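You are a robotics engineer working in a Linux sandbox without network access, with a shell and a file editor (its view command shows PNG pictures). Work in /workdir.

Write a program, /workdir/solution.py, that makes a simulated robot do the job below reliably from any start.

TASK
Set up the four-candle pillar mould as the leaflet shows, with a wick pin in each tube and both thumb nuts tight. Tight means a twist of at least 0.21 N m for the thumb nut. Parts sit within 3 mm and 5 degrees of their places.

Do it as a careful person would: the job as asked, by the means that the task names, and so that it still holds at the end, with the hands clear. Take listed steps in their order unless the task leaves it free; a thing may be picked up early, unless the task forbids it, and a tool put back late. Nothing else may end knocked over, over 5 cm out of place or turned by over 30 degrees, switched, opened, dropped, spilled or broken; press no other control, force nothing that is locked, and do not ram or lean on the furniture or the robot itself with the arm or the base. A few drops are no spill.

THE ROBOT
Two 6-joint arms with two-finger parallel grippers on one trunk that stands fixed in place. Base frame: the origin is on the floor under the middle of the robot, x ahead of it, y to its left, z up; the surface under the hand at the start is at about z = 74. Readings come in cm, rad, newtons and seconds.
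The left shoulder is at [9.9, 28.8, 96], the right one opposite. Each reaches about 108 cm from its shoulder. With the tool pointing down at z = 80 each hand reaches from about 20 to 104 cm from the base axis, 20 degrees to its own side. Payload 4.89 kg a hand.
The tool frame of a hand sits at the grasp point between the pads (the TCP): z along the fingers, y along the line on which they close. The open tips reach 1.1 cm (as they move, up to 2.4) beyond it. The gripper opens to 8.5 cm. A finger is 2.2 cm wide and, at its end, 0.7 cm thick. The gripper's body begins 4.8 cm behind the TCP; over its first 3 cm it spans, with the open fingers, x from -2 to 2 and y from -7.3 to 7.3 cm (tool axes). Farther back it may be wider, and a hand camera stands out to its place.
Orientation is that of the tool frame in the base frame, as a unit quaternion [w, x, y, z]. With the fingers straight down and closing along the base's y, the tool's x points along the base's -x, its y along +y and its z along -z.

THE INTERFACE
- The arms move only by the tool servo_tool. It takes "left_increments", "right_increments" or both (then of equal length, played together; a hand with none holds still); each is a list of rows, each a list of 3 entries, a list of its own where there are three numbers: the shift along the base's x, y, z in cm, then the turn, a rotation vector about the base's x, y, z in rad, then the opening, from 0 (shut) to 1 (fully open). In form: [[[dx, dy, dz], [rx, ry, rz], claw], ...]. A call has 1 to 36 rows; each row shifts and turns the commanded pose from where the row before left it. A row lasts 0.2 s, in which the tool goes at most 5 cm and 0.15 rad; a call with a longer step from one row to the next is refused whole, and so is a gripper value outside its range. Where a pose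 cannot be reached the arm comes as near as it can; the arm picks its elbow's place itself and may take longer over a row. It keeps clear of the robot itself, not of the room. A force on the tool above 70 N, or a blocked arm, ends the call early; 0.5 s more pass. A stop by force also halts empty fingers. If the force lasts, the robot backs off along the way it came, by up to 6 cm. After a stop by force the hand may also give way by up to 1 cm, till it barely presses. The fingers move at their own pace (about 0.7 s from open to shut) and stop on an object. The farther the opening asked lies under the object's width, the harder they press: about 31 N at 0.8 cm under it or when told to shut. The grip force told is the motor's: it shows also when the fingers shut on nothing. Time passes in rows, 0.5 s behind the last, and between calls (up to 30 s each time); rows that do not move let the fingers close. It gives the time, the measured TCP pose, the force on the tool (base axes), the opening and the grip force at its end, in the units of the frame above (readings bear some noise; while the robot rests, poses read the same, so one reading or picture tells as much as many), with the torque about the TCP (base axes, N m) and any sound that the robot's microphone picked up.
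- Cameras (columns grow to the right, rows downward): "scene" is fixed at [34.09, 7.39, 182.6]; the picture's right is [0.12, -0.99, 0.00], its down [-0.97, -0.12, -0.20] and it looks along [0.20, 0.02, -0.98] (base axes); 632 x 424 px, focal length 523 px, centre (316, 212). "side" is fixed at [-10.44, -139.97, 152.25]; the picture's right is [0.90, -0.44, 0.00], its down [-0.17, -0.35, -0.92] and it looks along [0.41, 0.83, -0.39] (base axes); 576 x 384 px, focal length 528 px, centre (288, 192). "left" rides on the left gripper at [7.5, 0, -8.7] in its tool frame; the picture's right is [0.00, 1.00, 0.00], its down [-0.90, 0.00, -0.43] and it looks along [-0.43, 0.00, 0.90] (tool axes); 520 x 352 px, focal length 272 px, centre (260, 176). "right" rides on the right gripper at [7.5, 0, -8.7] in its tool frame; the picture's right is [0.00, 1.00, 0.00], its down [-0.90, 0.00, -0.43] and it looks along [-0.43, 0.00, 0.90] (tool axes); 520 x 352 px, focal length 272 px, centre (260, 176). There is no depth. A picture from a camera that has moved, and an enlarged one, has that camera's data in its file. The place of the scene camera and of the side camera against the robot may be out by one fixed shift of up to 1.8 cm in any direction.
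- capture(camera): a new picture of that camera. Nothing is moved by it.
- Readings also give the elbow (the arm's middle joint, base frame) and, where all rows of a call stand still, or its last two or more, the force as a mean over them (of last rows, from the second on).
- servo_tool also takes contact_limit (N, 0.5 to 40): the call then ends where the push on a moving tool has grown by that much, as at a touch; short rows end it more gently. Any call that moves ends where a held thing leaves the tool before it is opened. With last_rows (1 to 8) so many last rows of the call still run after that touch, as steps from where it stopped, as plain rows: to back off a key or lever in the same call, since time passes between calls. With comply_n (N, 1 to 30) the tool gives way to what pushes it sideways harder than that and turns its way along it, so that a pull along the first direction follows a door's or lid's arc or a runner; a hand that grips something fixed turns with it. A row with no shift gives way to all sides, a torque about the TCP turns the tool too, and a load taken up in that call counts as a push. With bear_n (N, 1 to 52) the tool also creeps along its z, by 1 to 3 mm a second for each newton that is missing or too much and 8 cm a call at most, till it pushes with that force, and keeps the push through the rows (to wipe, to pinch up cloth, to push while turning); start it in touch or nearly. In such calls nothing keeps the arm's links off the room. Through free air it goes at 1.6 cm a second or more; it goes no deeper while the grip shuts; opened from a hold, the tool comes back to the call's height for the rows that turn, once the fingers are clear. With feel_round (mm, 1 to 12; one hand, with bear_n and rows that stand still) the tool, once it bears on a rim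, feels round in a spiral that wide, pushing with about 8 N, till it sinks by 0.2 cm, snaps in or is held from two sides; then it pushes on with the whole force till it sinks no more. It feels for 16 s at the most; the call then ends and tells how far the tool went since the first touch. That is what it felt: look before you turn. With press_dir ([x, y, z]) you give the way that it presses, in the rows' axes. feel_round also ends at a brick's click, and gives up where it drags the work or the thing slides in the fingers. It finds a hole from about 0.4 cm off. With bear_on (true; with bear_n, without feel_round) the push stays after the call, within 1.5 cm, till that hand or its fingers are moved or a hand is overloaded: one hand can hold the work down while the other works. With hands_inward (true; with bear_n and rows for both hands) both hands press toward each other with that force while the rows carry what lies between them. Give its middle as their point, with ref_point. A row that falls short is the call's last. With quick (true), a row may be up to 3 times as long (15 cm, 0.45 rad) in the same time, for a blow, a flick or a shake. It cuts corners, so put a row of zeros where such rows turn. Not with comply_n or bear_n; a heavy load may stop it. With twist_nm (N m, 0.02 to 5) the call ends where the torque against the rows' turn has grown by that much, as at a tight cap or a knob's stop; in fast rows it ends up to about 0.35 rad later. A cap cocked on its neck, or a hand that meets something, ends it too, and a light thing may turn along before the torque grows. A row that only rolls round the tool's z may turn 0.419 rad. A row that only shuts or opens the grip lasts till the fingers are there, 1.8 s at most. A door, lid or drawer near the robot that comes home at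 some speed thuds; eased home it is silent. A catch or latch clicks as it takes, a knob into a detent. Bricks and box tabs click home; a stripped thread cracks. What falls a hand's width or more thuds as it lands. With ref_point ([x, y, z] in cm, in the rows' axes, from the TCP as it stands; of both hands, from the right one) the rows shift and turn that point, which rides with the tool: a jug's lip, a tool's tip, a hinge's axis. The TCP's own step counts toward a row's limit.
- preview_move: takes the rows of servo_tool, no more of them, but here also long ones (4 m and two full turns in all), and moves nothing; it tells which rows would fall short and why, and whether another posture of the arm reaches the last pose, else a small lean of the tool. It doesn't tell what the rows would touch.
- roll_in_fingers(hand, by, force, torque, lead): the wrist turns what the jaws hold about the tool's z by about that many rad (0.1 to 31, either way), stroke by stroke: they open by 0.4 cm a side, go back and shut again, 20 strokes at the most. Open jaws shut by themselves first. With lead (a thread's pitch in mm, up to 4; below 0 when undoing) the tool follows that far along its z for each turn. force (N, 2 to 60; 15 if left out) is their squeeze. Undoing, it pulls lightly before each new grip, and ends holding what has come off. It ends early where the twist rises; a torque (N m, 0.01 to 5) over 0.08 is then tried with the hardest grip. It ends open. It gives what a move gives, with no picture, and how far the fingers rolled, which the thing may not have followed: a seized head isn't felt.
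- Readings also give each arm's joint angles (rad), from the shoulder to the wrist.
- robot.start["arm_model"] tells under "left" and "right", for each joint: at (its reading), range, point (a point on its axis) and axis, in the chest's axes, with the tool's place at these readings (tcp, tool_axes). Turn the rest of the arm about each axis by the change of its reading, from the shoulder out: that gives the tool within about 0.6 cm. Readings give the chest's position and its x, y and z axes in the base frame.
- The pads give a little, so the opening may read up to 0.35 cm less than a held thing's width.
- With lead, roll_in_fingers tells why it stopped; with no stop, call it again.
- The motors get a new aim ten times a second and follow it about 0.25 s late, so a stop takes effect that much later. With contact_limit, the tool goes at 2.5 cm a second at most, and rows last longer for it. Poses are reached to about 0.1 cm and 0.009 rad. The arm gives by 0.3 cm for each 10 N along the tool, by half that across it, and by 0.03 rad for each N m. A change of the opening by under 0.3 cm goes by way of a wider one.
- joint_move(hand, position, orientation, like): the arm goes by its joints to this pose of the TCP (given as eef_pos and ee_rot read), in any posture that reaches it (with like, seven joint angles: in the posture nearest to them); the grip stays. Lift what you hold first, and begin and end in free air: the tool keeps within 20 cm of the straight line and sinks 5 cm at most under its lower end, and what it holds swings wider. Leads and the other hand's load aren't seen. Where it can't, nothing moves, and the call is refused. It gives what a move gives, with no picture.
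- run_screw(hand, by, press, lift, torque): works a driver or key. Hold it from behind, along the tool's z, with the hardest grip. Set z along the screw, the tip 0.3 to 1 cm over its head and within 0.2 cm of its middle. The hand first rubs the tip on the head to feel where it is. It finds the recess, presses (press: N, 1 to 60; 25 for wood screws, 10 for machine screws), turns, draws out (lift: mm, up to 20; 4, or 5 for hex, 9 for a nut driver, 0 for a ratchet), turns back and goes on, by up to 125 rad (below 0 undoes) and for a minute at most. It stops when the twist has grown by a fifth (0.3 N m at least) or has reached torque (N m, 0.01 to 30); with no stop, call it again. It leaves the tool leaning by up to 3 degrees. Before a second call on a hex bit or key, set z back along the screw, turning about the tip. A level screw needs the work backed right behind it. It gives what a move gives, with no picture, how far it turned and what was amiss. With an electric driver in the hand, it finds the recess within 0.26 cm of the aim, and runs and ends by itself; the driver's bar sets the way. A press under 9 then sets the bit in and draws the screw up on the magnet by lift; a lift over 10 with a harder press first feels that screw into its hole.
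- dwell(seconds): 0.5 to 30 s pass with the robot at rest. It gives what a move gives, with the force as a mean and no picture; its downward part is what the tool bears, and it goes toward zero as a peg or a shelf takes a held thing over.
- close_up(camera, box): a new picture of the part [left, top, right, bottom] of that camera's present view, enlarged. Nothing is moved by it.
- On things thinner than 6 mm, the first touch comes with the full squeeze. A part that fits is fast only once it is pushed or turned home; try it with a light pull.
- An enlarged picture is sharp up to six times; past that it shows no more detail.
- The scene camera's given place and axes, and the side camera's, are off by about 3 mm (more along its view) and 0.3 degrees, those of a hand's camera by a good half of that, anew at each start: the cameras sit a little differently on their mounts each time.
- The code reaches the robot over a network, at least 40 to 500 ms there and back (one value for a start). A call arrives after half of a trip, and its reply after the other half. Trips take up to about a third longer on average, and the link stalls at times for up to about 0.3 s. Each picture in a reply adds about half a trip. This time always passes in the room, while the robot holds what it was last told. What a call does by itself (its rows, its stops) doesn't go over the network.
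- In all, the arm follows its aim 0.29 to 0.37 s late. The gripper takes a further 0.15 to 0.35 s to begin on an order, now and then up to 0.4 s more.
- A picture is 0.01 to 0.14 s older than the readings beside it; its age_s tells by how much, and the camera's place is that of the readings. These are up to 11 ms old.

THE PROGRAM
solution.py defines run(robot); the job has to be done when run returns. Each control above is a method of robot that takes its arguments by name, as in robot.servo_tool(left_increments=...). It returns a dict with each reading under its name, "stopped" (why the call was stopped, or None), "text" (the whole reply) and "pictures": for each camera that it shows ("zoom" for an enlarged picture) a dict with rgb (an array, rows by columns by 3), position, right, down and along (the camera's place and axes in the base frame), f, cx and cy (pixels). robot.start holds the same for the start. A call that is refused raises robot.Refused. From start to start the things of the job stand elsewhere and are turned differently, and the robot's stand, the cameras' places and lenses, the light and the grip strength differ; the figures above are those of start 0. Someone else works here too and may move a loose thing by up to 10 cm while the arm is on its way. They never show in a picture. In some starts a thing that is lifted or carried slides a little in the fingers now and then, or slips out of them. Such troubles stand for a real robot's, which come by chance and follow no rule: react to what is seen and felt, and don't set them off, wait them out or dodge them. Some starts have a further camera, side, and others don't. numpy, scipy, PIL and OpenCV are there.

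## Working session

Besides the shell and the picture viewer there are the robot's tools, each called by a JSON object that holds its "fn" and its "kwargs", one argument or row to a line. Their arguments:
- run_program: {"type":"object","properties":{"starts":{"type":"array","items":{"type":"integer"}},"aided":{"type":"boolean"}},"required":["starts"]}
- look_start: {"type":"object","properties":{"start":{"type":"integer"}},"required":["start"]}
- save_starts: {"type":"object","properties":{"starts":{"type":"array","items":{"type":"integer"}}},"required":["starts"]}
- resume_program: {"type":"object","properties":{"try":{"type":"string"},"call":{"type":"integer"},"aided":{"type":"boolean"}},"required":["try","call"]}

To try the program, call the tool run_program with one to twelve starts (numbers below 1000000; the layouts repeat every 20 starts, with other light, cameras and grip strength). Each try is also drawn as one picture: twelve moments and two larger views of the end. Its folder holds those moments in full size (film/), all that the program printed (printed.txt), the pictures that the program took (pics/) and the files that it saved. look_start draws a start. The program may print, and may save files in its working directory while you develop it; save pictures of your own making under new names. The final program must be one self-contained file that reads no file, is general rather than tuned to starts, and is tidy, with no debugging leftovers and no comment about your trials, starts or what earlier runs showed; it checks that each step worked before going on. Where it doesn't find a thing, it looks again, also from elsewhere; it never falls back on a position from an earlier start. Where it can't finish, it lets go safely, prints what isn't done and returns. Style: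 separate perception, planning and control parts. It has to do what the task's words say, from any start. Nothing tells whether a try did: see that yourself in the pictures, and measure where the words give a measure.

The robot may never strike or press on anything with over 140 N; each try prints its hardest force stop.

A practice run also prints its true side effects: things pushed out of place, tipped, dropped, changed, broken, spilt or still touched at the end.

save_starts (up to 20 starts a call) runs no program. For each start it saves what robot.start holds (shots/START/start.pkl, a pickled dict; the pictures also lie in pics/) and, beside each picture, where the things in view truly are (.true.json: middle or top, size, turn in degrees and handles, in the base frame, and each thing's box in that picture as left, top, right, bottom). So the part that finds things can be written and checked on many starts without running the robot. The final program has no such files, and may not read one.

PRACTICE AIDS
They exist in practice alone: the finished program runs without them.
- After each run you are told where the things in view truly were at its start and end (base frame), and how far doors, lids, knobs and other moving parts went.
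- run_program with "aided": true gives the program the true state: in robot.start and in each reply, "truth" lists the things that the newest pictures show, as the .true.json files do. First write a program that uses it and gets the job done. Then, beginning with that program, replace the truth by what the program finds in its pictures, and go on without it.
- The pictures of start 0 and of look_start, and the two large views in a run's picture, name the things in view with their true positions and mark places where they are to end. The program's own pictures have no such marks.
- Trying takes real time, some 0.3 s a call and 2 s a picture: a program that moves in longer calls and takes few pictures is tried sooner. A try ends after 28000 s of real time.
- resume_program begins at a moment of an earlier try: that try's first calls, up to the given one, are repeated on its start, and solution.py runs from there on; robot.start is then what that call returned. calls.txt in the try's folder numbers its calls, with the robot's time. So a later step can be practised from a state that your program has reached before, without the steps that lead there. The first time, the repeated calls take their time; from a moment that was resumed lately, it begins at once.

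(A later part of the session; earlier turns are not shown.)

```bash
cd /workdir/runs; cut -c1-230 019_start0/log.txt | grep -v "stray .* None" | head -190
```

```text
[22 None] survey [63.12 4.00 74.00] [4, 4, 4, 1, 2, 2] ['[0.023 0.101 0.117 -0.000 -0.001 -0.001]', '[-0.093 0.080 -0.010 0.002 0.002 0.001]']
[24 None] TAKE seal left [64.1 44.8 75.0] 0.81  ang [0 0] room 2.00 gap 5.2  true [64.0, 44.8, 75.0] tilt 0
     got gap 3.34 N 31.0 held [-0.04 -0.00 3.39] [-0.00 0.00 -1.00]
     HANDED [37 95.0] right 4.39 [-0.03 -0.00 1.32] [-0.71 -0.00 -0.71]
     touch [43 115.2] tcp [71.65 -29.15 76.81] goal z 75.60 foot [-33.82 -8.91 75.38] F [1.5, -0.2, 0.6] (0.15, 3)
     release ang [-60 -38] slant 7 low 75.10
     SETDOWN [47 115.2] [72.1 -29.9 76.4]  true [71.9, -29.7, 75.0] tilt 180
   round [49 115.2] seal [72.1 -29.9 74.0] {}
     stray [55 115.2] ('[72.06 -29.66 75.00]', '[-0.00 -0.00 -1.00]', '0.98', ' true [71.9, -29.7, 75.0] tilt 180')
[57 160.1] TAKE seal right [72.1 -29.7 75.0] 0.98 stray ang [0 0] room 2.00 gap 6.8  true [71.9, -29.7, 75.0] tilt 180
     got gap 4.37 N 30.6 held [-0.03 0.00 0.94] [0.00 -0.00 1.00]
     HANDED [70 203.8] left 4.35 [0.06 -0.00 1.24] [-0.70 -0.00 -0.71]
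     touch [76 224.6] tcp [76.57 17.29 76.42] goal z 75.60 foot [13.86 -13.08 75.00] F [0.2, -0.6, 1.1] (0.15, 3)
     release ang [120 -38] slant 7 low 74.73
     SETDOWN [80 224.6] [76.2 18.0 76.0]  true [76.3, 18.0, 75.0] tilt 0
RECOVERED seal [80 224.6]
[82 224.6] TAKE thumb nut left [56.9 -15.2 74.8] 0.95  ang [-60 0] room 1.21 gap 4.8  true [50.4, -16.3, 74.8] tilt 0
     got gap 2.9 N 31.0 held [-0.07 0.00 2.92] [-0.01 -0.00 -1.00]
     HANDED [94 280.5] right 2.93 [-0.09 0.00 1.48] [-0.71 0.00 -0.71]
     touch [101 306.9] tcp [60.65 -20.79 76.55] goal z 75.72 foot [-24.07 2.90 74.39] F [-0.5, 0.3, -0.8] (0.15, 3)
     release ang [120 -37] slant 8 low 74.27
     SETDOWN [105 306.9] [60.2 -20.0 75.2]  true [50.4, -16.3, 74.8] tilt 0
   round [107 306.9] thumb nut [60.2 -20.0 74.0] {}
     stray [113 306.9] ('[60.20 -19.86 74.80]', '[-0.00 0.00 -1.00]', '0.87', ' true [50.4, -16.3, 74.8] tilt 0')
[115 346.0] TAKE thumb nut right [60.2 -19.9 74.8] 0.87 stray ang [0 0] room 2.00 gap 5.4  true [50.4, -16.3, 74.8] tilt 0
     got gap 2.87 N 31.3 held [-0.01 -0.00 0.99] [-0.01 0.00 1.00]
     HANDED [128 390.2] left 2.87 [-0.08 -0.00 1.46] [-0.70 -0.00 -0.71]
     touch [134 412.4] tcp [45.21 23.94 76.55] goal z 75.72 foot [19.92 17.11 74.39] F [-0.3, -1.2, 0.5] (0.15, 3)
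     release ang [0 -37] slant 7 low 74.28
     SETDOWN [138 412.4] [46.1 23.9 75.2]  true [50.4, -16.3, 74.8] tilt 0
RECOVERED thumb nut [138 412.4]
[140 412.4] TAKE wick pin left [58.5 32.7 80.6] 0.98  ang [0 0] room 2.00 gap 2.1  true [58.3, 32.7, 80.6] tilt 0
     got gap 0.31 N 25.8 held [0.03 0.00 12.75] [0.00 0.00 -1.00]
INJECT wick pin 5 18
   [145 t=436.7] servo_tool None ['heard: thud']
## [145 436.7] Trying again: the wick pin slipped out of the fingers.
   round [147 436.7] wick pin [58.5 32.8 74.0] {}
     stray [153 436.7] ('[67.78 33.84 74.65]', '[0.99 0.14 -0.08]', '0.72', ' true [67.7, 33.9, 74.6] tilt 94')
   round [153 436.7] wick pin [67.8 33.8 74.7] {'closer': True}
     stray [159 436.7] ('[67.81 33.88 74.70]', '[0.99 0.14 -0.08]', '0.69', ' true [67.7, 33.9, 74.6] tilt 94')
[161 488.7] TAKE wick pin left [67.8 33.9 74.7] 0.69 stray ang [8 30] room 2.00 gap 2.7  true [67.7, 33.9, 74.6] tilt 94
     got gap 0.32 N 25.4 held [3.66 0.00 4.13] [-0.90 -0.00 -0.43]
     touch [174 532.1] tcp [63.93 39.18 79.75] goal z 78.85 foot [34.66 -1.72 74.33] F [-1.0, 0.7, 0.7] (0.15, 3)
     release ang [-30 -53] slant 12 low 74.11
     SETDOWN [178 532.1] [66.0 38.0 80.8]  true [64.9, 38.6, 80.6] tilt 0
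[180 532.1] TAKE wick pin left [46.3 34.1 80.6] 0.98  ang [0 0] room 2.00 gap 2.1  true [46.1, 34.1, 80.6] tilt 0
     got gap 0.34 N 25.5 held [0.08 -0.00 12.87] [-0.00 0.00 -1.00]
INJECT wick pin 3 16
   [188 t=564.7] servo_tool None ['heard: thud']
## [188 564.7] Trying again: the wick pin slipped out of the fingers.
   round [190 564.7] wick pin [63.0 -4.1 74.0] {}
     stray [196 564.7] ('[49.73 -4.79 74.80]', '[-0.98 0.16 -0.10]', '0.55', ' true [49.7, -4.8, 74.6] tilt 94')
   round [196 564.7] wick pin [49.7 -4.8 74.8] {'closer': True}
     stray [202 564.7] ('[49.73 -4.80 74.69]', '[-0.98 0.16 -0.08]', '0.81', ' true [49.7, -4.8, 74.6] tilt 94')
[205 564.7] TAKE tube right [51.1 -7.3 78.5] 0.95  ang [0 0] room 2.00 gap 5.8  true [51.1, -7.4, 78.5] tilt 0
     got gap 4.02 N 30.2 held [0.02 0.00 8.90] [0.00 -0.00 -1.00]
INJECT tube 5 18
   [210 t=641.5] servo_tool None ['heard: thud']
## [210 641.5] Trying again: the tube slipped out of the fingers.
   round [212 641.5] wick pin [51.1 -7.3 74.0] {}
     stray [218 641.5] ('[49.65 -4.71 74.67]', '[-0.98 0.16 -0.08]', '0.81', ' true [49.7, -4.8, 74.6] tilt 94')
[220 641.5] TAKE tube right [51.2 -7.3 78.5] 0.90  ang [0 0] room 2.00 gap 5.8  true [51.1, -7.3, 78.5] tilt 0
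     got gap 3.95 N 30.8 held [0.02 -0.00 8.89] [0.00 0.00 -1.00]
INJECT tube 0 18
## [225 686.2] Trying again: the tube slipped out of the fingers.
   round [227 686.2] wick pin [51.1 -7.2 74.0] {}
     stray [233 686.2] ('[49.62 -4.72 74.65]', '[-0.98 0.16 -0.08]', '0.84', ' true [49.7, -4.8, 74.6] tilt 94')
[235 686.2] TAKE tube right [51.2 -7.2 78.5] 0.89  ang [0 0] room 2.00 gap 5.8  true [51.1, -7.3, 78.5] tilt 0
     got gap 3.97 N 30.7 held [0.05 0.00 8.81] [0.00 0.00 -1.00]
     touch [246 743.4] tcp [46.16 -6.02 83.36] goal z 82.01 foot [-10.00 17.00 74.55] F [-0.5, -1.1, -0.6] (0.15, 3)
     release ang [0 -0] slant 0 low 74.55
     SETDOWN [250 743.4] [46.1 -6.0 79.0]  true [45.9, -6.7, 78.7] tilt 8
   round [252 743.4] wick pin [46.1 -6.0 74.0] {}
     stray [258 743.4] ('[55.23 -5.63 74.78]', '[-0.98 0.17 -0.10]', '0.40', ' true [49.7, -4.7, 74.6] tilt 94')
   round [258 743.4] wick pin [55.2 -5.6 74.8] {'closer': True}
     stray [264 743.4] ('[49.74 -4.70 74.71]', '[-0.98 0.16 -0.09]', '0.63', ' true [49.7, -4.7, 74.6] tilt 94')
[266 805.4] TAKE wick pin right [49.7 -4.7 74.7] 0.63 stray ang [-9 15] room 0.91 gap 2.7  true [49.7, -4.7, 74.6] tilt 94
     got gap 0.36 N 25.8 held [-4.41 0.00 0.41] [0.94 -0.00 0.34]
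     touch [278 845.2] tcp [74.84 -32.27 77.17] goal z 76.36 foot [-39.66 -9.73 75.11] F [-0.1, -0.4, 0.3] (0.15, 3)
     SETDOWN [282 845.2] [76.2 -30.0 75.4]  true [76.4, -29.8, 74.6] tilt 94
   round [284 845.2] wick pin [76.2 -30.0 74.0] {}
     stray [290 845.2] ('[76.55 -29.66 74.74]', '[0.50 0.86 -0.09]', '0.63', ' true [76.4, -29.8, 74.6] tilt 94')
[292 885.7] TAKE wick pin right [76.6 -29.7 74.7] 0.63 stray ang [-120 -30] room 2.00 gap 2.7  true [76.4, -29.8, 74.6] tilt 94
     got gap 0.29 N 25.3 held [-4.07 -0.00 4.06] [0.91 0.00 -0.42]
     touch [304 927.7] tcp [76.10 -32.04 79.86] goal z 78.85 foot [-34.59 -12.98 74.30] F [-0.5, -0.2, 0.5] (0.15, 3)
     release ang [-90 60] slant 5 low 74.21
     SETDOWN [308 927.7] [76.1 -30.0 80.9]  true [76.1, -30.2, 80.6] tilt 0
[310 927.7] TAKE wick pin right [76.3 -30.2 80.6] 0.98  ang [0 0] room 2.00 gap 2.1  true [76.1, -30.2, 80.6] tilt 0
     got gap 0.27 N 25.4 held [0.07 0.00 12.96] [-0.01 -0.00 -1.00]
   [315 t=951.2] servo_tool stopped in row 10 (right hand): the held thing left the tool; the comm ['heard: thud']
## [316 952.9] Trying again: the wick pin slipped out of the fingers.
     base [318 952.9] True [0.01 -0.06] -0.0013 1.00
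[320 952.9] TAKE wick pin right [76.7 -30.2 80.6] 0.98  ang [0 0] room 2.00 gap 2.1  true [76.5, -30.2, 80.6] tilt 0
     got gap 0.29 N 26.2 held [-0.02 0.00 12.95] [-0.00 -0.00 -1.00]
     base [331 952.9] True [-0.07 0.04] 0.0031 1.00
     touch [334 993.1] tcp [62.96 -4.04 87.61] goal z 87.35 foot [-8.08 0.03 74.66] F [-0.8, -0.6, 1.0] (0.15, 3)
     IN [334 993.1] -8.1 foot [-8.08 0.03 74.66]
     inspect True [63.1 -4.1 81.3]  true [63.0, -4.1, 81.3] tilt 0
[341 993.1] TAKE wick pin left [54.3 23.5 80.6] 0.98  ang [0 0] room 2.00 gap 2.1  true [54.2, 23.5, 80.6] tilt 0
     got gap 0.34 N 25.0 held [0.06 -0.00 12.83] [-0.00 0.00 -1.00]
     touch [356 1040.9] tcp [63.03 1.32 87.50] goal z 87.21 foot [-2.73 -0.04 74.69] F [0.0, 0.7, 0.1] (0.15, 3)
     IN [356 1040.9] -2.7 foot [-2.73 -0.04 74.69]
     inspect True [63.1 1.3 81.3]  true [63.0, 1.2, 81.3] tilt 0
[362 1040.9] TAKE wick pin left [65.0 38.6 80.6] 0.96  ang [0 0] room 2.00 gap 2.1  true [64.9, 38.6, 80.6] tilt 0
     got gap 0.34 N 26.0 held [0.01 0.00 12.94] [-0.00 -0.00 -1.00]
     touch [376 1084.0] tcp [63.00 6.71 87.61] goal z 87.34 foot [2.65 -0.06 74.67] F [0.1, 0.7, -0.1] (0.15, 3)
     IN [376 1084.0] 2.7 foot [2.65 -0.06 74.67]
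     inspect True [63.1 6.7 81.3]  true [63.0, 6.7, 81.3] tilt 0
[382 1084.0] TAKE wick pin left [53.9 29.8 80.6] 0.96  ang [0 0] room 2.00 gap 2.1  true [53.8, 29.8, 80.6] tilt 0
     got gap 0.34 N 25.5 held [0.04 0.00 12.81] [0.00 0.00 -1.00]
     base [393 1084.0] True [0.03 0.05] 0.0015 0.97
     touch [399 1130.6] tcp [63.09 12.10 87.47] goal z 87.19 foot [8.04 0.01 74.68] F [0.2, 1.0, 0.4] (0.15, 3)
     IN [399 1130.6] 8.1 foot [8.04 0.01 74.68]
     inspect True [63.1 12.1 81.3]  true [63.0, 12.1, 81.3] tilt 0
[405 1130.6] TAKE seal left [79.5 34.1 75.0] 0.74  ang [0 0] room 2.00 gap 5.2  true [79.4, 34.1, 75.0] tilt 0
     got gap 3.34 N 31.1 held [0.09 0.00 3.36] [0.00 0.00 -1.00]
INJECT seal 12 24
   [412 t=1163.0] servo_tool None ['heard: thud']
## [412 1163.0] Trying again: the seal slipped out of the fingers.
   round [414 1163.0] seal [72.0 -4.1 74.0] {}
     stray [421 1163.0] ('[68.95 -4.08 75.77]', '[-0.79 0.19 -0.58]', '0.96', ' true [68.8, -4.1, 75.7] tilt 126')
[423 1203.4] TAKE seal right [69.0 -4.1 75.8] 0.96 stray ang [-13 38] room 0.71 gap 6.8  true [68.8, -4.1, 75.7] tilt 126
     got gap 4.41 N 30.6 held [-0.10 -0.00 0.92] [0.29 0.00 0.96]
     HANDED [436 1250.1] left 4.35 [0.04 -0.00 1.22] [-0.71 -0.00 -0.71]
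     touch [442 1272.6] tcp [55.43 27.81 76.42] goal z 75.60 foot [23.86 7.01 75.03] F [1.2, -0.5, -0.3] (0.15, 3)
     release ang [0 -37] slant 8 low 74.73
     SETDOWN [446 1272.6] [56.2 27.8 76.0]  true [56.3, 27.8, 75.0] tilt 0
[448 1272.6] TAKE seal left [76.4 18.0 75.0] 0.75  ang [0 0] room 2.00 gap 5.2  true [76.3, 18.0, 75.0] tilt 0
     got gap 3.34 N 30.8 held [-0.00 0.00 3.31] [-0.01 0.00 -1.00]
INJECT seal 3 18
## [455 1303.4] Trying again: the seal slipped out of the fingers.
[459 1303.4] TAKE seal left [56.4 27.8 75.0] 0.78  ang [0 0] room 2.00 gap 5.2  true [56.3, 27.8, 75.0] tilt 0
     got gap 3.3 N 30.7 held [0.01 -0.00 3.37] [-0.00 0.00 -1.00]
     IN [473 1348.4] -8.1 foot [-8.15 -0.02 80.48]
     inspect True [63.1 -4.1 76.6]  true [63.1, -4.1, 76.6] tilt 0
[479 1348.4] TAKE seal left [76.4 18.0 75.0] 0.71  ang [0 0] room 2.00 gap 5.2  true [76.3, 17.9, 75.0] tilt 0
     got gap 3.32 N 29.9 held [-0.02 0.00 3.35] [-0.00 -0.00 -1.00]
     IN [493 1397.8] -2.7 foot [-2.75 0.09 80.49]
     inspect True [63.1 1.3 76.6]  true [63.0, 1.3, 76.6] tilt 0
[499 1397.8] TAKE seal left [67.8 25.4 75.0] 0.73  ang [0 0] room 2.00 gap 5.2  true [67.7, 25.4, 75.0] tilt 0
     got gap 3.31 N 30.7 held [0.04 -0.00 3.37] [0.00 0.00 -1.00]
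     IN [513 1447.2] 2.7 foot [2.73 -0.03 80.46]
     inspect True [63.1 6.7 76.6]  true [63.0, 6.8, 76.6] tilt 0
## [519 1447.2] Trying again: the seal isn't where it was.
[523 1447.2] TAKE seal left [50.6 14.8 75.0] 0.74  ang [0 0] room 2.00 gap 5.2  true [50.5, 14.8, 75.0] tilt 0
     got gap 3.28 N 30.2 held [0.02 -0.00 3.33] [-0.00 0.00 -1.00]
     IN [537 1502.2] 8.1 foot [8.08 -0.02 80.48]
     inspect True [63.1 12.1 76.6]  true [63.1, 12.1, 76.6] tilt 0
[543 1502.2] TAKE tube left [51.0 4.0 78.5] 0.93  ang [0 0] room 2.00 gap 5.8  true [50.9, 3.9, 78.5] tilt 0
     got gap 3.96 N 30.8 held [0.06 -0.00 8.87] [0.00 0.00 -1.00]
     base [553 1502.2] True [-0.04 0.07] 0.0004 1.00
     touch [556 1548.2] tcp [63.09 -4.01 85.38] goal z 84.97 foot [-8.14 0.00 76.51] F [0.1, 0.3, -0.4] (0.15, 3)
     IN [556 1548.2] -8.1 foot [-8.14 0.00 76.51]
     inspect True [63.1 -4.1 80.9]  true [63.1, -4.1, 81.0] tilt 0
[562 1548.2] TAKE tube left [46.2 -6.4 78.5] 0.92  ang [0 0] room 2.00 gap 5.8  true [46.1, -6.4, 78.5] tilt 0
     got gap 3.93 N 31.0 held [0.09 0.00 8.79] [-0.00 -0.00 -1.00]
     hold [566 1548.2] mid [0.02 -0.00 4.32] axis [0.005 -0.000] 0.44  true mid [0.20 -0.02 4.28] tilt 0
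   [568 t=1575.2] servo_tool stopped in row 11 (left hand): the held thing left the tool; the comma ['heard: thud, thud']
   [569 t=1576.8] dwell None ['heard: thud']
## [569 1576.8] Trying again: the tube slipped out of the fingers.
   round [571 1576.8] tube [47.5 -1.4 74.0] {}
   round [577 1576.8] tube [51.1 -11.0 74.0] {}
   round [583 1576.8] tube [51.1 19.0 74.0] {}
   round [589 1576.8] tube [71.1 -11.0 74.0] {}
   round [596 1576.8] tube [71.1 19.0 74.0] {}
   round [603 1576.8] tube [51.1 -41.0 74.0] {}
   round [610 1576.8] tube [71.1 -41.0 74.0] {}
   round [616 1576.8] tube [51.1 49.0 74.0] {}
   round [623 1576.8] tube [71.1 49.0 74.0] {}
   round [629 1576.8] tube [47.1 4.0 74.0] {}
   round [635 1576.8] tube [65.1 4.0 74.0] {}
   round [641 1576.8] tube [47.1 -24.0 74.0] {}
   round [648 1576.8] tube [65.1 -24.0 74.0] {}
   round [654 1576.8] tube [79.1 4.0 74.0] {}
   round [661 1576.8] tube [47.1 32.0 74.0] {}
   round [667 1576.8] tube [65.1 32.0 74.0] {}
   round [673 1576.8] tube [79.1 -24.0 74.0] {}
   round [680 1576.8] tube [79.1 32.0 74.0] {}
   round [687 1576.8] tube [47.1 -51.0 74.0] {}
   round [694 1576.8] tube [65.1 -51.0 74.0] {}
   round [700 1576.8] tube [79.1 -51.0 74.0] {}
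   round [706 1576.8] tube [47.1 59.0 74.0] {}
   round [713 1576.8] tube [65.1 59.0 74.0] {}
   [718 t=2047.5] servo_tool stopped in row 29 (left hand): the arm was blocked; the commanded pose ['the left forearm leant on something, up to 17 N']
## [718 2047.5] Trying again: the arm was stopped on its way.
## [718 2047.5] Stopping: time. Not done: 3 x tube, 1 x pouring trough, 2 x spacer sleeve, 2 x thumb nut, tightening the thumb nuts.
END [719 2051.7] real 3657
```

```bash
cd /workdir; ls; ls runs/019_start0 runs/019_start24 | head -40; ls dev; cat start0/pics/000_scene.true.json 2>/dev/null | head -c 1500
```

```text
dev
pics
runs
shots
solution.py
start0
runs/019_start0:
calls.txt
film
film.png
log.txt
pics
printed.txt
rec.pkl
solution.py

runs/019_start24:
calls.txt
film
film.png
log.txt
pics
printed.txt
rec.pkl
solution.py
cal1.npy
cal2.npy
calt.py
cases.py
ctl.py
exp.py
fake.py
hook.py
lay.py
lib.py
load.py
m.png
m2.png
m3.png
m_scene0.png
m_scene1.png
mk.sh
mont.py
reach.py
sh.py
src
src_old
t1.py
t2.py
tmp.py
trace.py
```

```bash
cd /workdir/runs; grep -H -B3 -A7 "left the tool" */log.txt | cut -c1-220 | grep -v "^--" | head -150
```

```text
013_start2/log.txt-[44 t=99.9] PICK wick pin right [56.9 13.9 74.0] 0.98
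013_start2/log.txt-     got gap 0.3 N 32.5 held [-0.00 0.00 12.77] yaw 0
013_start2/log.txt-     hold [53 t=None] mid [-0.00 0.01 6.15] axis [-0.000 -0.005] 0.94  true mid [-0.05 -0.05 6.21] tilt 0
013_start2/log.txt:   [55 t=128.4] servo_tool stopped in row 26 (right hand): the held thing left the tool; the comm []
013_start2/log.txt-## [55 t=128.4] Trying again: the wick pin slipped out of the fingers.
013_start2/log.txt-[57 t=None] PICK wick pin right [64.8 16.0 74.0] 1.00
013_start2/log.txt-     got gap 0.28 N 32.7 held [-0.00 0.00 12.94] yaw 0
013_start2/log.txt-     hold [66 t=None] mid [0.01 0.00 6.31] axis [-0.006 -0.004] 0.94  true mid [0.04 0.02 6.34] tilt 0
013_start2/log.txt-     touch [68 t=156.3] tcp [67.97 -18.95 100.81] goal z 89.21 foot [-8.07 -0.10 87.90] F [-0.6, 0.3, 1.0] ()
013_start2/log.txt-## [68 t=156.3] Trying again: the wick pin met something on its way down.
013_start2/log.txt-## [68 t=156.3] Not done: stuck with a part in the hand.
013_start5/log.txt-     IN [91 t=184.4] 2.7 foot [2.66 0.04 74.72]
013_start5/log.txt-[95 t=None] PICK wick pin left [70.6 32.6 74.0] 0.95
013_start5/log.txt-     got gap 0.3 N 17.1 held [0.11 0.00 12.90] yaw 0
013_start5/log.txt:   [103 t=205.3] servo_tool stopped in row 10 (left hand): the held thing left the tool; the comma ['heard: thud']
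013_start5/log.txt-## [104 t=206.5] Trying again: the wick pin slipped out of the fingers.
013_start5/log.txt-[106 t=None] PICK wick pin left [70.8 32.8 74.0] 0.94
013_start5/log.txt-     got gap 0.29 N 17.0 held [0.02 0.00 12.81] yaw 0
013_start5/log.txt-     hold [116 t=None] mid [-0.01 0.01 6.17] axis [-0.003 -0.004] 0.90  true mid [-0.08 0.01 6.15] tilt 0
013_start5/log.txt-     touch [124 t=243.1] tcp [72.85 12.07 87.46] goal z 87.17 foot [8.15 -0.01 74.69] F [0.9, -0.4, 0.9] (0.15,)
013_start5/log.txt-     IN [124 t=243.1] 8.1 foot [8.15 -0.01 74.69]
013_start5/log.txt-     base [128 t=None] True [0.02 0.05] -0.0004 1.00
014_start0/log.txt-     IN [100 214.3] 8.1 foot [8.05 0.01 74.70]
014_start0/log.txt-[104 214.3] PICK seal left [64.1 44.9 74.0] 0.91
014_start0/log.txt-     got gap 3.33 N 30.7 held [-0.05 0.00 3.28] yaw -0
014_start0/log.txt:   [114 t=244.9] servo_tool stopped in row 10 (left hand): the held thing left the tool; the comma ['heard: thud']
014_start0/log.txt-## [115 246.2] Trying again: the seal slipped out of the fingers.
014_start0/log.txt-     lost at [63.6 15.9 91.0] [([67.7, 25.4, 75.0], 0), ([63.8, 31.7, 75.0], 0), ([50.5, 14.8, 75.0], 0), ([79.4, 34.1, 75.0], 0)]
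014_start0/log.txt-[117 246.2] PICK seal left [63.9 31.7 74.0] 0.86
014_start0/log.txt-     got gap 3.27 N 30.1 held [0.09 0.00 3.38] yaw 0
014_start0/log.txt-     base [128 246.2] True [-0.05 0.03] -0.0006 1.00
014_start0/log.txt-     hold [128 246.2] mid [0.01 0.04 2.57] axis [-0.002 -0.002] 0.67  true mid [0.19 0.06 2.40] tilt 0
014_start0/log.txt-     IN [131 288.4] -8.1 foot [-8.11 -0.03 80.27]
014_start0/log.txt-   [396 t=887.5] servo_tool None ['heard: thud']
014_start0/log.txt-[399 885.7] PICK thumb nut right [56.9 -15.1 74.0] 0.98
014_start0/log.txt-     got gap 3.01 N 31.1 held [-0.07 0.00 2.53] yaw 15
014_start0/log.txt:   [408 t=916.1] servo_tool stopped in row 10 (right hand): the held thing left the tool; the comm ['heard: thud']
014_start0/log.txt-## [409 917.3] Trying again: the thumb nut slipped out of the fingers.
014_start0/log.txt-     lost at [61.2 -10.8 91.0] [([50.4, -16.3, 74.8], 0)]
014_start0/log.txt-[411 917.3] PICK thumb nut right [50.5 -16.2 74.0] 0.91
014_start0/log.txt-     got gap 2.92 N 30.7 held [-0.03 0.00 2.63] yaw 0
014_start0/log.txt-     hold [422 917.3] mid [0.16 0.00 1.88] axis [-0.000 0.002] 0.38  true mid [0.16 0.12 1.81] tilt 1
014_start0/log.txt-     touch [424 950.9] tcp [63.03 -8.69 91.26] goal z 90.08 foot [-12.88 0.08 88.58] F [-1.4, -3.0, -5.3] (0.12,)
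014_start0/log.txt-     IN [424 950.9] -12.8 foot [-12.88 0.08 88.58]
014_start3/log.txt-     IN [164 366.4] 2.7 foot [2.62 0.09 80.34]
014_start3/log.txt-[168 366.4] PICK seal left [73.0 38.6 74.0] 0.90
014_start3/log.txt-     got gap 3.27 N 37.3 held [0.06 0.00 3.40] yaw 0
014_start3/log.txt:   [176 t=393.8] servo_tool stopped in row 10 (left hand): the held thing left the tool; the comma []
014_start3/log.txt-## [177 395.0] Trying again: the seal slipped out of the fingers.
014_start3/log.txt-     lost at [73.0 38.6 90.9] [([73.0, 38.5, 75.0], 0), ([67.9, -8.7, 76.6], 0), ([67.9, -3.3, 76.6], 0), ([68.0, -14.1, 76.6], 0)]
014_start3/log.txt-[179 395.0] PICK seal left [73.0 38.6 74.0] 0.68
014_start3/log.txt-     got gap 3.27 N 38.2 held [-0.02 0.00 3.33] yaw -0
014_start3/log.txt-     hold [190 395.0] mid [-0.14 0.03 2.53] axis [-0.004 -0.004] 0.69  true mid [-0.07 -0.01 2.32] tilt 1
014_start3/log.txt-     IN [194 434.6] 8.1 foot [8.02 -0.00 80.16]
014_start3/log.txt-     base [198 434.6] True [-0.05 -0.01] 0.0010 1.00
015_start3/log.txt-     IN [77 173.0] 2.7 foot [2.77 0.01 74.72]
015_start3/log.txt-[81 173.0] PICK wick pin right [60.1 3.5 74.0] 0.94
015_start3/log.txt-     got gap 0.27 N 32.4 held [0.06 0.00 12.93] yaw -0
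015_start3/log.txt:   [87 t=193.3] servo_tool stopped in row 10 (right hand): the held thing left the tool; the comm ['heard: thud']
015_start3/log.txt-## [88 194.5] the wick pin slipped out of the fingers
015_start3/log.txt-[88 194.5] PICK seal right [64.0 21.0 74.0] 0.93
015_start3/log.txt-     got gap 3.35 N 38.4 held [-0.01 0.00 3.40] yaw -0
015_start3/log.txt-   [98 t=219.1] servo_tool None ['heard: thud']
015_start3/log.txt-DROP seal [63.96 21.01 77.40] [98 219.1] ['heard: thud']
015_start3/log.txt-   [103 t=228.2] servo_tool None ['right hand out of reach, approached as far as the arm can: row 4 (row 4: joint 3 at its end (1 is at the shoulder); short by 0.3 cm and 0.07 rad)']
015_start3/log.txt-[([73.0, 38.5, 75.0], 0, -33.0), ([64.6, 42.5, 75.0], 180, -111.0), ([84.6, 16.9, 75.0], 0, 82.0), ([53.5, 8.0, 75.0], 0, -86.0)]
018_start24/log.txt-     stray [268 543.7] ('[75.37 -31.26 75.00]', '[0.00 -0.00 -1.00]', '0.99', ' true [75.3, -31.2, 75.0] tilt 180')
018_start24/log.txt-[270 584.7] TAKE seal right [75.4 -31.3 75.0] 0.99 stray ang [75 -37] room 1.80 gap 6.8  true [75.3, -31.2, 75.0] tilt 180
018_start24/log.txt-     got gap 4.33 N 29.4 held [-0.22 -0.00 0.95] [0.61 0.00 0.80]
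018_start24/log.txt:   [276 t=606.0] servo_tool stopped in row 10 (right hand): the held thing left the tool; the comm []
018_start24/log.txt-## [277 607.7] Trying again: the seal slipped out of the fingers.
018_start24/log.txt-   round [280 607.7] seal [75.1 -32.0 74.0] {}
018_start24/log.txt-     stray [286 607.7] ('[75.36 -31.41 76.05]', '[0.00 -0.00 -1.00]', '0.99', ' true [75.3, -31.4, 75.0] tilt 180')
018_start24/log.txt-[288 643.9] TAKE seal right [75.4 -31.4 76.1] 0.99 stray ang [75 -45] room 1.01 gap 6.8  true [75.3, -31.4, 75.0] tilt 180
018_start24/log.txt-     got gap 4.25 N 29.4 held [-0.29 0.00 1.02] [0.71 -0.00 0.71]
018_start24/log.txt-     touch [301 687.9] tcp [74.82 -32.47 76.50] goal z 76.09 foot [-27.06 -1.39 75.74] F [0.6, 0.0, 0.3] (0.15, 3)
018_start24/log.txt-     release ang [60 60] slant 75 low 73.62
018_start26/log.txt-[22 None] survey [67.98 -5.99 74.00] [4, 4, 4, 1, 2, 2] ['[-0.046 -0.163 0.011 -0.003 0.003 -0.001]', '[-0.061 -0.069 -0.234 0.001 -0.001 -0.000]']
018_start26/log.txt-[25 None] TAKE wick pin right [52.5 20.8 80.6] 0.94  ang [0 0] room 2.00 gap 2.1  true [52.6, 20.8, 80.6] tilt 0
018_start26/log.txt-     got gap 0.34 N 27.8 held [-0.08 -0.00 12.77] [0.00 0.00 -1.00]
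018_start26/log.txt:   [31 t=76.7] servo_tool stopped in row 9 (right hand): the held thing left the tool; the comma []
018_start26/log.txt-## [32 78.5] Trying again: the wick pin slipped out of the fingers.
018_start26/log.txt-   round [34 78.5] wick pin [52.4 20.7 74.0] {}
018_start26/log.txt-[40 78.5] TAKE wick pin right [55.8 14.4 80.6] 0.98  ang [0 0] room 2.00 gap 2.1  true [55.8, 14.3, 80.6] tilt 0
018_start26/log.txt-     got gap 0.27 N 27.5 held [-0.05 0.00 12.84] [-0.00 -0.00 -1.00]
018_start26/log.txt-     touch [55 136.5] tcp [67.80 -13.95 87.47] goal z 87.22 foot [-8.10 0.01 74.65] F [1.1, -0.5, 0.8] (0.15, 3)
018_start26/log.txt-     IN [55 136.5] -8.1 foot [-8.10 0.01 74.65]
018_start26/log.txt-     base [59 136.5] True [0.05 -0.01] -0.0005 0.99
018_start26/log.txt-     inspect True [68.0 -14.1 81.3]  true [68.0, -14.1, 81.3] tilt 0
018_start26/log.txt-[61 136.5] TAKE wick pin right [61.8 12.6 80.6] 0.94  ang [0 0] room 2.00 gap 2.1  true [61.8, 12.6, 80.6] tilt 0
018_start26/log.txt-     got gap 0.31 N 27.5 held [-0.01 -0.00 12.86] [0.01 0.00 -1.00]
018_start26/log.txt:   [67 t=161.1] servo_tool stopped in row 10 (right hand): the held thing left the tool; the comm []
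018_start26/log.txt-## [68 162.8] Trying again: the wick pin slipped out of the fingers.
018_start26/log.txt-[72 162.8] TAKE wick pin right [62.0 12.7 80.6] 0.98  ang [0 0] room 2.00 gap 2.1  true [62.1, 12.6, 80.6] tilt 0
018_start26/log.txt-     got gap 0.26 N 27.6 held [0.05 0.00 12.74] [0.00 0.00 -1.00]
018_start26/log.txt-     touch [87 205.8] tcp [68.08 -8.57 87.58] goal z 87.14 foot [-2.65 -0.06 74.84] F [-0.2, 0.1, 0.1] (0.15, 3)
018_start26/log.txt-     IN [87 205.8] -2.7 foot [-2.65 -0.06 74.84]
018_start26/log.txt-     inspect True [68.0 -8.7 81.3]  true [68.0, -8.7, 81.3] tilt 0
018_start26/log.txt-[93 205.8] TAKE wick pin right [52.4 20.8 80.6] 0.90  ang [0 0] room 2.00 gap 2.1  true [52.5, 20.8, 80.6] tilt 0
018_start3/log.txt-     stray [246 451.1] ('[71.17 -37.69 74.80]', '[-0.00 -0.00 -1.00]', '0.83', ' true [50.4, -20.2, 74.8] tilt 0')
018_start3/log.txt-[248 484.1] TAKE thumb nut right [71.2 -37.7 74.8] 0.83 stray ang [-60 53] room 2.00 gap 5.4  true [50.4, -20.2, 74.8] tilt 0
018_start3/log.txt-     got gap 2.93 N 37.7 held [-0.10 -0.00 1.52] [-0.79 -0.00 0.61]
018_start3/log.txt:   [258 t=522.4] servo_tool stopped in row 36 (right hand): the held thing left the tool; the comm []
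018_start3/log.txt-## [259 524.0] Trying again: the thumb nut slipped out of the fingers.
018_start3/log.txt-RECOVERED thumb nut [262 524.0]
018_start3/log.txt-[264 524.0] TAKE tube right [81.5 -24.6 78.5] 0.93  ang [0 0] room 2.00 gap 5.8  true [81.5, -24.6, 78.5] tilt 0
018_start3/log.txt-     got gap 4.01 N 37.2 held [-0.11 0.00 8.91] [0.00 -0.00 -1.00]
018_start3/log.txt-     release ang [-40 -0] slant 34 low 78.18
018_start3/log.txt-DROP tube [80.86 -27.79 83.03] [273 564.1]
018_start3/log.txt-   round [276 564.1] tube [80.9 -27.8 74.0] {}
019_start0/log.txt-     SETDOWN [308 927.7] [76.1 -30.0 80.9]  true [76.1, -30.2, 80.6] tilt 0
019_start0/log.txt-[310 927.7] TAKE wick pin right [76.3 -30.2 80.6] 0.98  ang [0 0] room 2.00 gap 2.1  true [76.1, -30.2, 80.6] tilt 0
019_start0/log.txt-     got gap 0.27 N 25.4 held [0.07 0.00 12.96] [-0.01 -0.00 -1.00]
019_start0/log.txt:   [315 t=951.2] servo_tool stopped in row 10 (right hand): the held thing left the tool; the comm ['heard: thud']
019_start0/log.txt-## [316 952.9] Trying again: the wick pin slipped out of the fingers.
019_start0/log.txt-     base [318 952.9] True [0.01 -0.06] -0.0013 1.00
019_start0/log.txt-[320 952.9] TAKE wick pin right [76.7 -30.2 80.6] 0.98  ang [0 0] room 2.00 gap 2.1  true [76.5, -30.2, 80.6] tilt 0
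019_start0/log.txt-     got gap 0.29 N 26.2 held [-0.02 0.00 12.95] [-0.00 -0.00 -1.00]
019_start0/log.txt-     base [331 952.9] True [-0.07 0.04] 0.0031 1.00
019_start0/log.txt-     touch [334 993.1] tcp [62.96 -4.04 87.61] goal z 87.35 foot [-8.08 0.03 74.66] F [-0.8, -0.6, 1.0] (0.15, 3)
019_start0/log.txt-     IN [334 993.1] -8.1 foot [-8.08 0.03 74.66]
019_start0/log.txt-[562 1548.2] TAKE tube left [46.2 -6.4 78.5] 0.92  ang [0 0] room 2.00 gap 5.8  true [46.1, -6.4, 78.5] tilt 0
019_start0/log.txt-     got gap 3.93 N 31.0 held [0.09 0.00 8.79] [-0.00 -0.00 -1.00]
019_start0/log.txt-     hold [566 1548.2] mid [0.02 -0.00 4.32] axis [0.005 -0.000] 0.44  true mid [0.20 -0.02 4.28] tilt 0
019_start0/log.txt:   [568 t=1575.2] servo_tool stopped in row 11 (left hand): the held thing left the tool; the comma ['heard: thud, thud']
019_start0/log.txt-   [569 t=1576.8] dwell None ['heard: thud']
019_start0/log.txt-## [569 1576.8] Trying again: the tube slipped out of the fingers.
019_start0/log.txt-   round [571 1576.8] tube [47.5 -1.4 74.0] {}
019_start0/log.txt-     stray [577 1576.8] None
019_start0/log.txt-   round [577 1576.8] tube [51.1 -11.0 74.0] {}
019_start0/log.txt-     stray [583 1576.8] None
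019_start0/log.txt-   round [583 1576.8] tube [51.1 19.0 74.0] {}
019_start24/log.txt-[22 None] survey [73.09 -6.03 74.00] [4, 4, 4, 1, 2, 2] ['[-0.087 -0.011 -0.073 0.003 0.004 0.000]', '[-0.032 -0.031 -0.034 0.003 0.003 -0.000]']
019_start24/log.txt-[24 None] TAKE wick pin left [63.0 16.0 80.6] 0.94  ang [0 0] room 2.00 gap 2.1  true [62.9, 16.0, 80.6] tilt 0
019_start24/log.txt-     got gap 0.34 N 24.5 held [0.02 -0.00 12.88] [-0.01 0.00 -1.00]
019_start24/log.txt:   [29 t=65.6] servo_tool stopped in row 8 (left hand): the held thing left the tool; the comman []
019_start24/log.txt-## [30 67.3] Trying again: the wick pin slipped out of the fingers.
019_start24/log.txt-[34 67.3] TAKE wick pin left [68.2 12.8 80.6] 0.92  ang [0 0] room 2.00 gap 2.1  true [68.1, 12.8, 80.6] tilt 0
019_start24/log.txt-     got gap 0.3 N 24.9 held [0.03 0.00 12.81] [-0.00 -0.00 -1.00]
019_start24/log.txt:   [44 t=100.8] servo_tool stopped in row 35 (left hand): the held thing left the tool; the comma []
019_start24/log.txt-## [45 102.5] Trying again: the wick pin slipped out of the fingers.
019_start24/log.txt-[51 102.5] TAKE wick pin right [63.1 16.1 80.6] 0.96  ang [0 0] room 2.00 gap 2.1  true [62.9, 16.0, 80.6] tilt 0
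019_start24/log.txt-     got gap 0.32 N 24.7 held [-0.01 -0.00 12.83] [0.00 0.00 -1.00]
019_start24/log.txt-     base [63 102.5] True [0.06 -0.01] -0.0013 0.98
019_start24/log.txt-     touch [66 151.7] tcp [73.09 -14.15 87.52] goal z 87.23 foot [-8.22 -0.04 74.69] F [1.1, 0.2, 0.3] (0.15, 3)
019_start24/log.txt-     IN [66 151.7] -8.1 foot [-8.22 -0.04 74.69]
019_start24/log.txt-     inspect True [73.1 -14.1 81.3]  true [73.0, -14.1, 81.3] tilt 0
019_start24/log.txt-     inspect True [73.1 -3.3 80.9]  true [73.1, -3.4, 81.0] tilt 0
019_start24/log.txt-[399 928.1] TAKE tube right [88.3 -25.1 78.5] 0.91  ang [0 0] room 2.00 gap 5.8  true [88.2, -25.1, 78.5] tilt 0
019_start24/log.txt-     got gap 4.01 N 29.7 held [0.02 0.00 9.01] [-0.00 -0.00 -1.00]
```

```bash
cd /workdir; ls shots | head -30; ls shots/3 shots/3/pics 2>/dev/null; cat dev/lay.py; cat dev/reach.py | head -60
```

```text
0
1
10
11
12
13
14
15
16
17
18
19
2
3
4
5
6
7
8
9
shots/3:
pics
start.pkl

shots/3/pics:
000_left.json
000_left.png
000_left.true.json
000_right.json
000_right.png
000_right.true.json
000_scene.json
000_scene.png
000_scene.true.json
000_side.json
000_side.png
000_side.true.json
from load import *
import collections
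A=collections.defaultdict(list)
im=np.full((4*330,5*400,3),255,np.uint8)
col={'wick pin':(90,90,90),'mould seal':(200,40,20),'mould tube':(30,80,200),'spacer sleeve':(0,0,0),'thumb nut':(200,170,0)}
for s in range(20):
    T={}
    for f in glob.glob(f'../shots/{s}/pics/*.true.json'):
        for x in json.load(open(f))['things']: T[(x['name'],tuple(np.round(x.get('centre',x.get('top')),1)))]=x
    ox,oy=(s%5)*400,(s//5)*330
    P=lambda p:(int(ox+170-3*p[1]),int(oy+320-3.5*(p[0]-35)))
    d=pickle.load(open(f'../shots/{s}/start.pkl','rb'))
    b=find_base(View(d['pictures']['right'],8.5))
    cv2.fillConvexPoly(im,cv2.convexHull(np.array([P(c) for c in b.corners(*BASE_SIZE,1)])),(180,180,180))
    for (n,c),x in T.items():
        A[n].append(c)
        if n in col: cv2.circle(im,P(c),int(x['size'][0]*1.6),col[n],-1)
        elif 'trough' in n:
            cv2.fillConvexPoly(im,cv2.convexHull(np.array([P(c) for c in Plate.level(c[0],c[1],np.radians(x['yaw'])).corners(*TROUGH_SIZE,1)])),(100,180,180))
        else: print(s,x)
    cv2.putText(im,str(s),(ox+5,oy+20),0,.6,(0,0,0)); cv2.rectangle(im,(ox,oy),(ox+399,oy+329),(0,0,0))
    print(s,{n:sum(1 for k in T if k[0]==n) for n in col},'side' in d['pictures'],d['left_eef_pos'],d['right_eef_pos'])
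for n in A: print(n,len(A[n]),np.min(A[n],0),np.max(A[n],0))
Image.fromarray(im).save('m.png')
from load import *
S={'left':np.array([6,42.]),'right':np.array([6,-42.])}
def slack(h,p,z):
    r=np.sqrt(flat_distance(p,S[h])**2-13.4**2)-10
    return 83.7-np.hypot(r,z+24.2-96)
for s in range(20):
    T={}
    for f in glob.glob(f'../shots/{s}/pics/*.true.json'):
        for x in json.load(open(f))['things']: T[(x['name'],tuple(np.round(x.get('centre',x.get('top')),1)))]=x
    d=pickle.load(open(f'../shots/{s}/start.pkl','rb'))
    b=find_base(View(d['pictures']['right'],8.5))
    sp=sorted([b.spot(a,0) for a in SOCKETS+STUDS],key=lambda p:-p[1])
    print(s,b.foot[:2].round(),'L->base',np.array([slack('left',p,96) for p in sp]).round().astype(int),'R->base',np.array([slack('right',p,96) for p in sp]).round().astype(int),
     *[f"{n[-5:]} {[ (int(slack('left',c,96)),int(slack('right',c,96))) for (m,c) in T if m==n]}".replace(', ',',') for n in ('wick pin','mould seal','pouring trough')])
```

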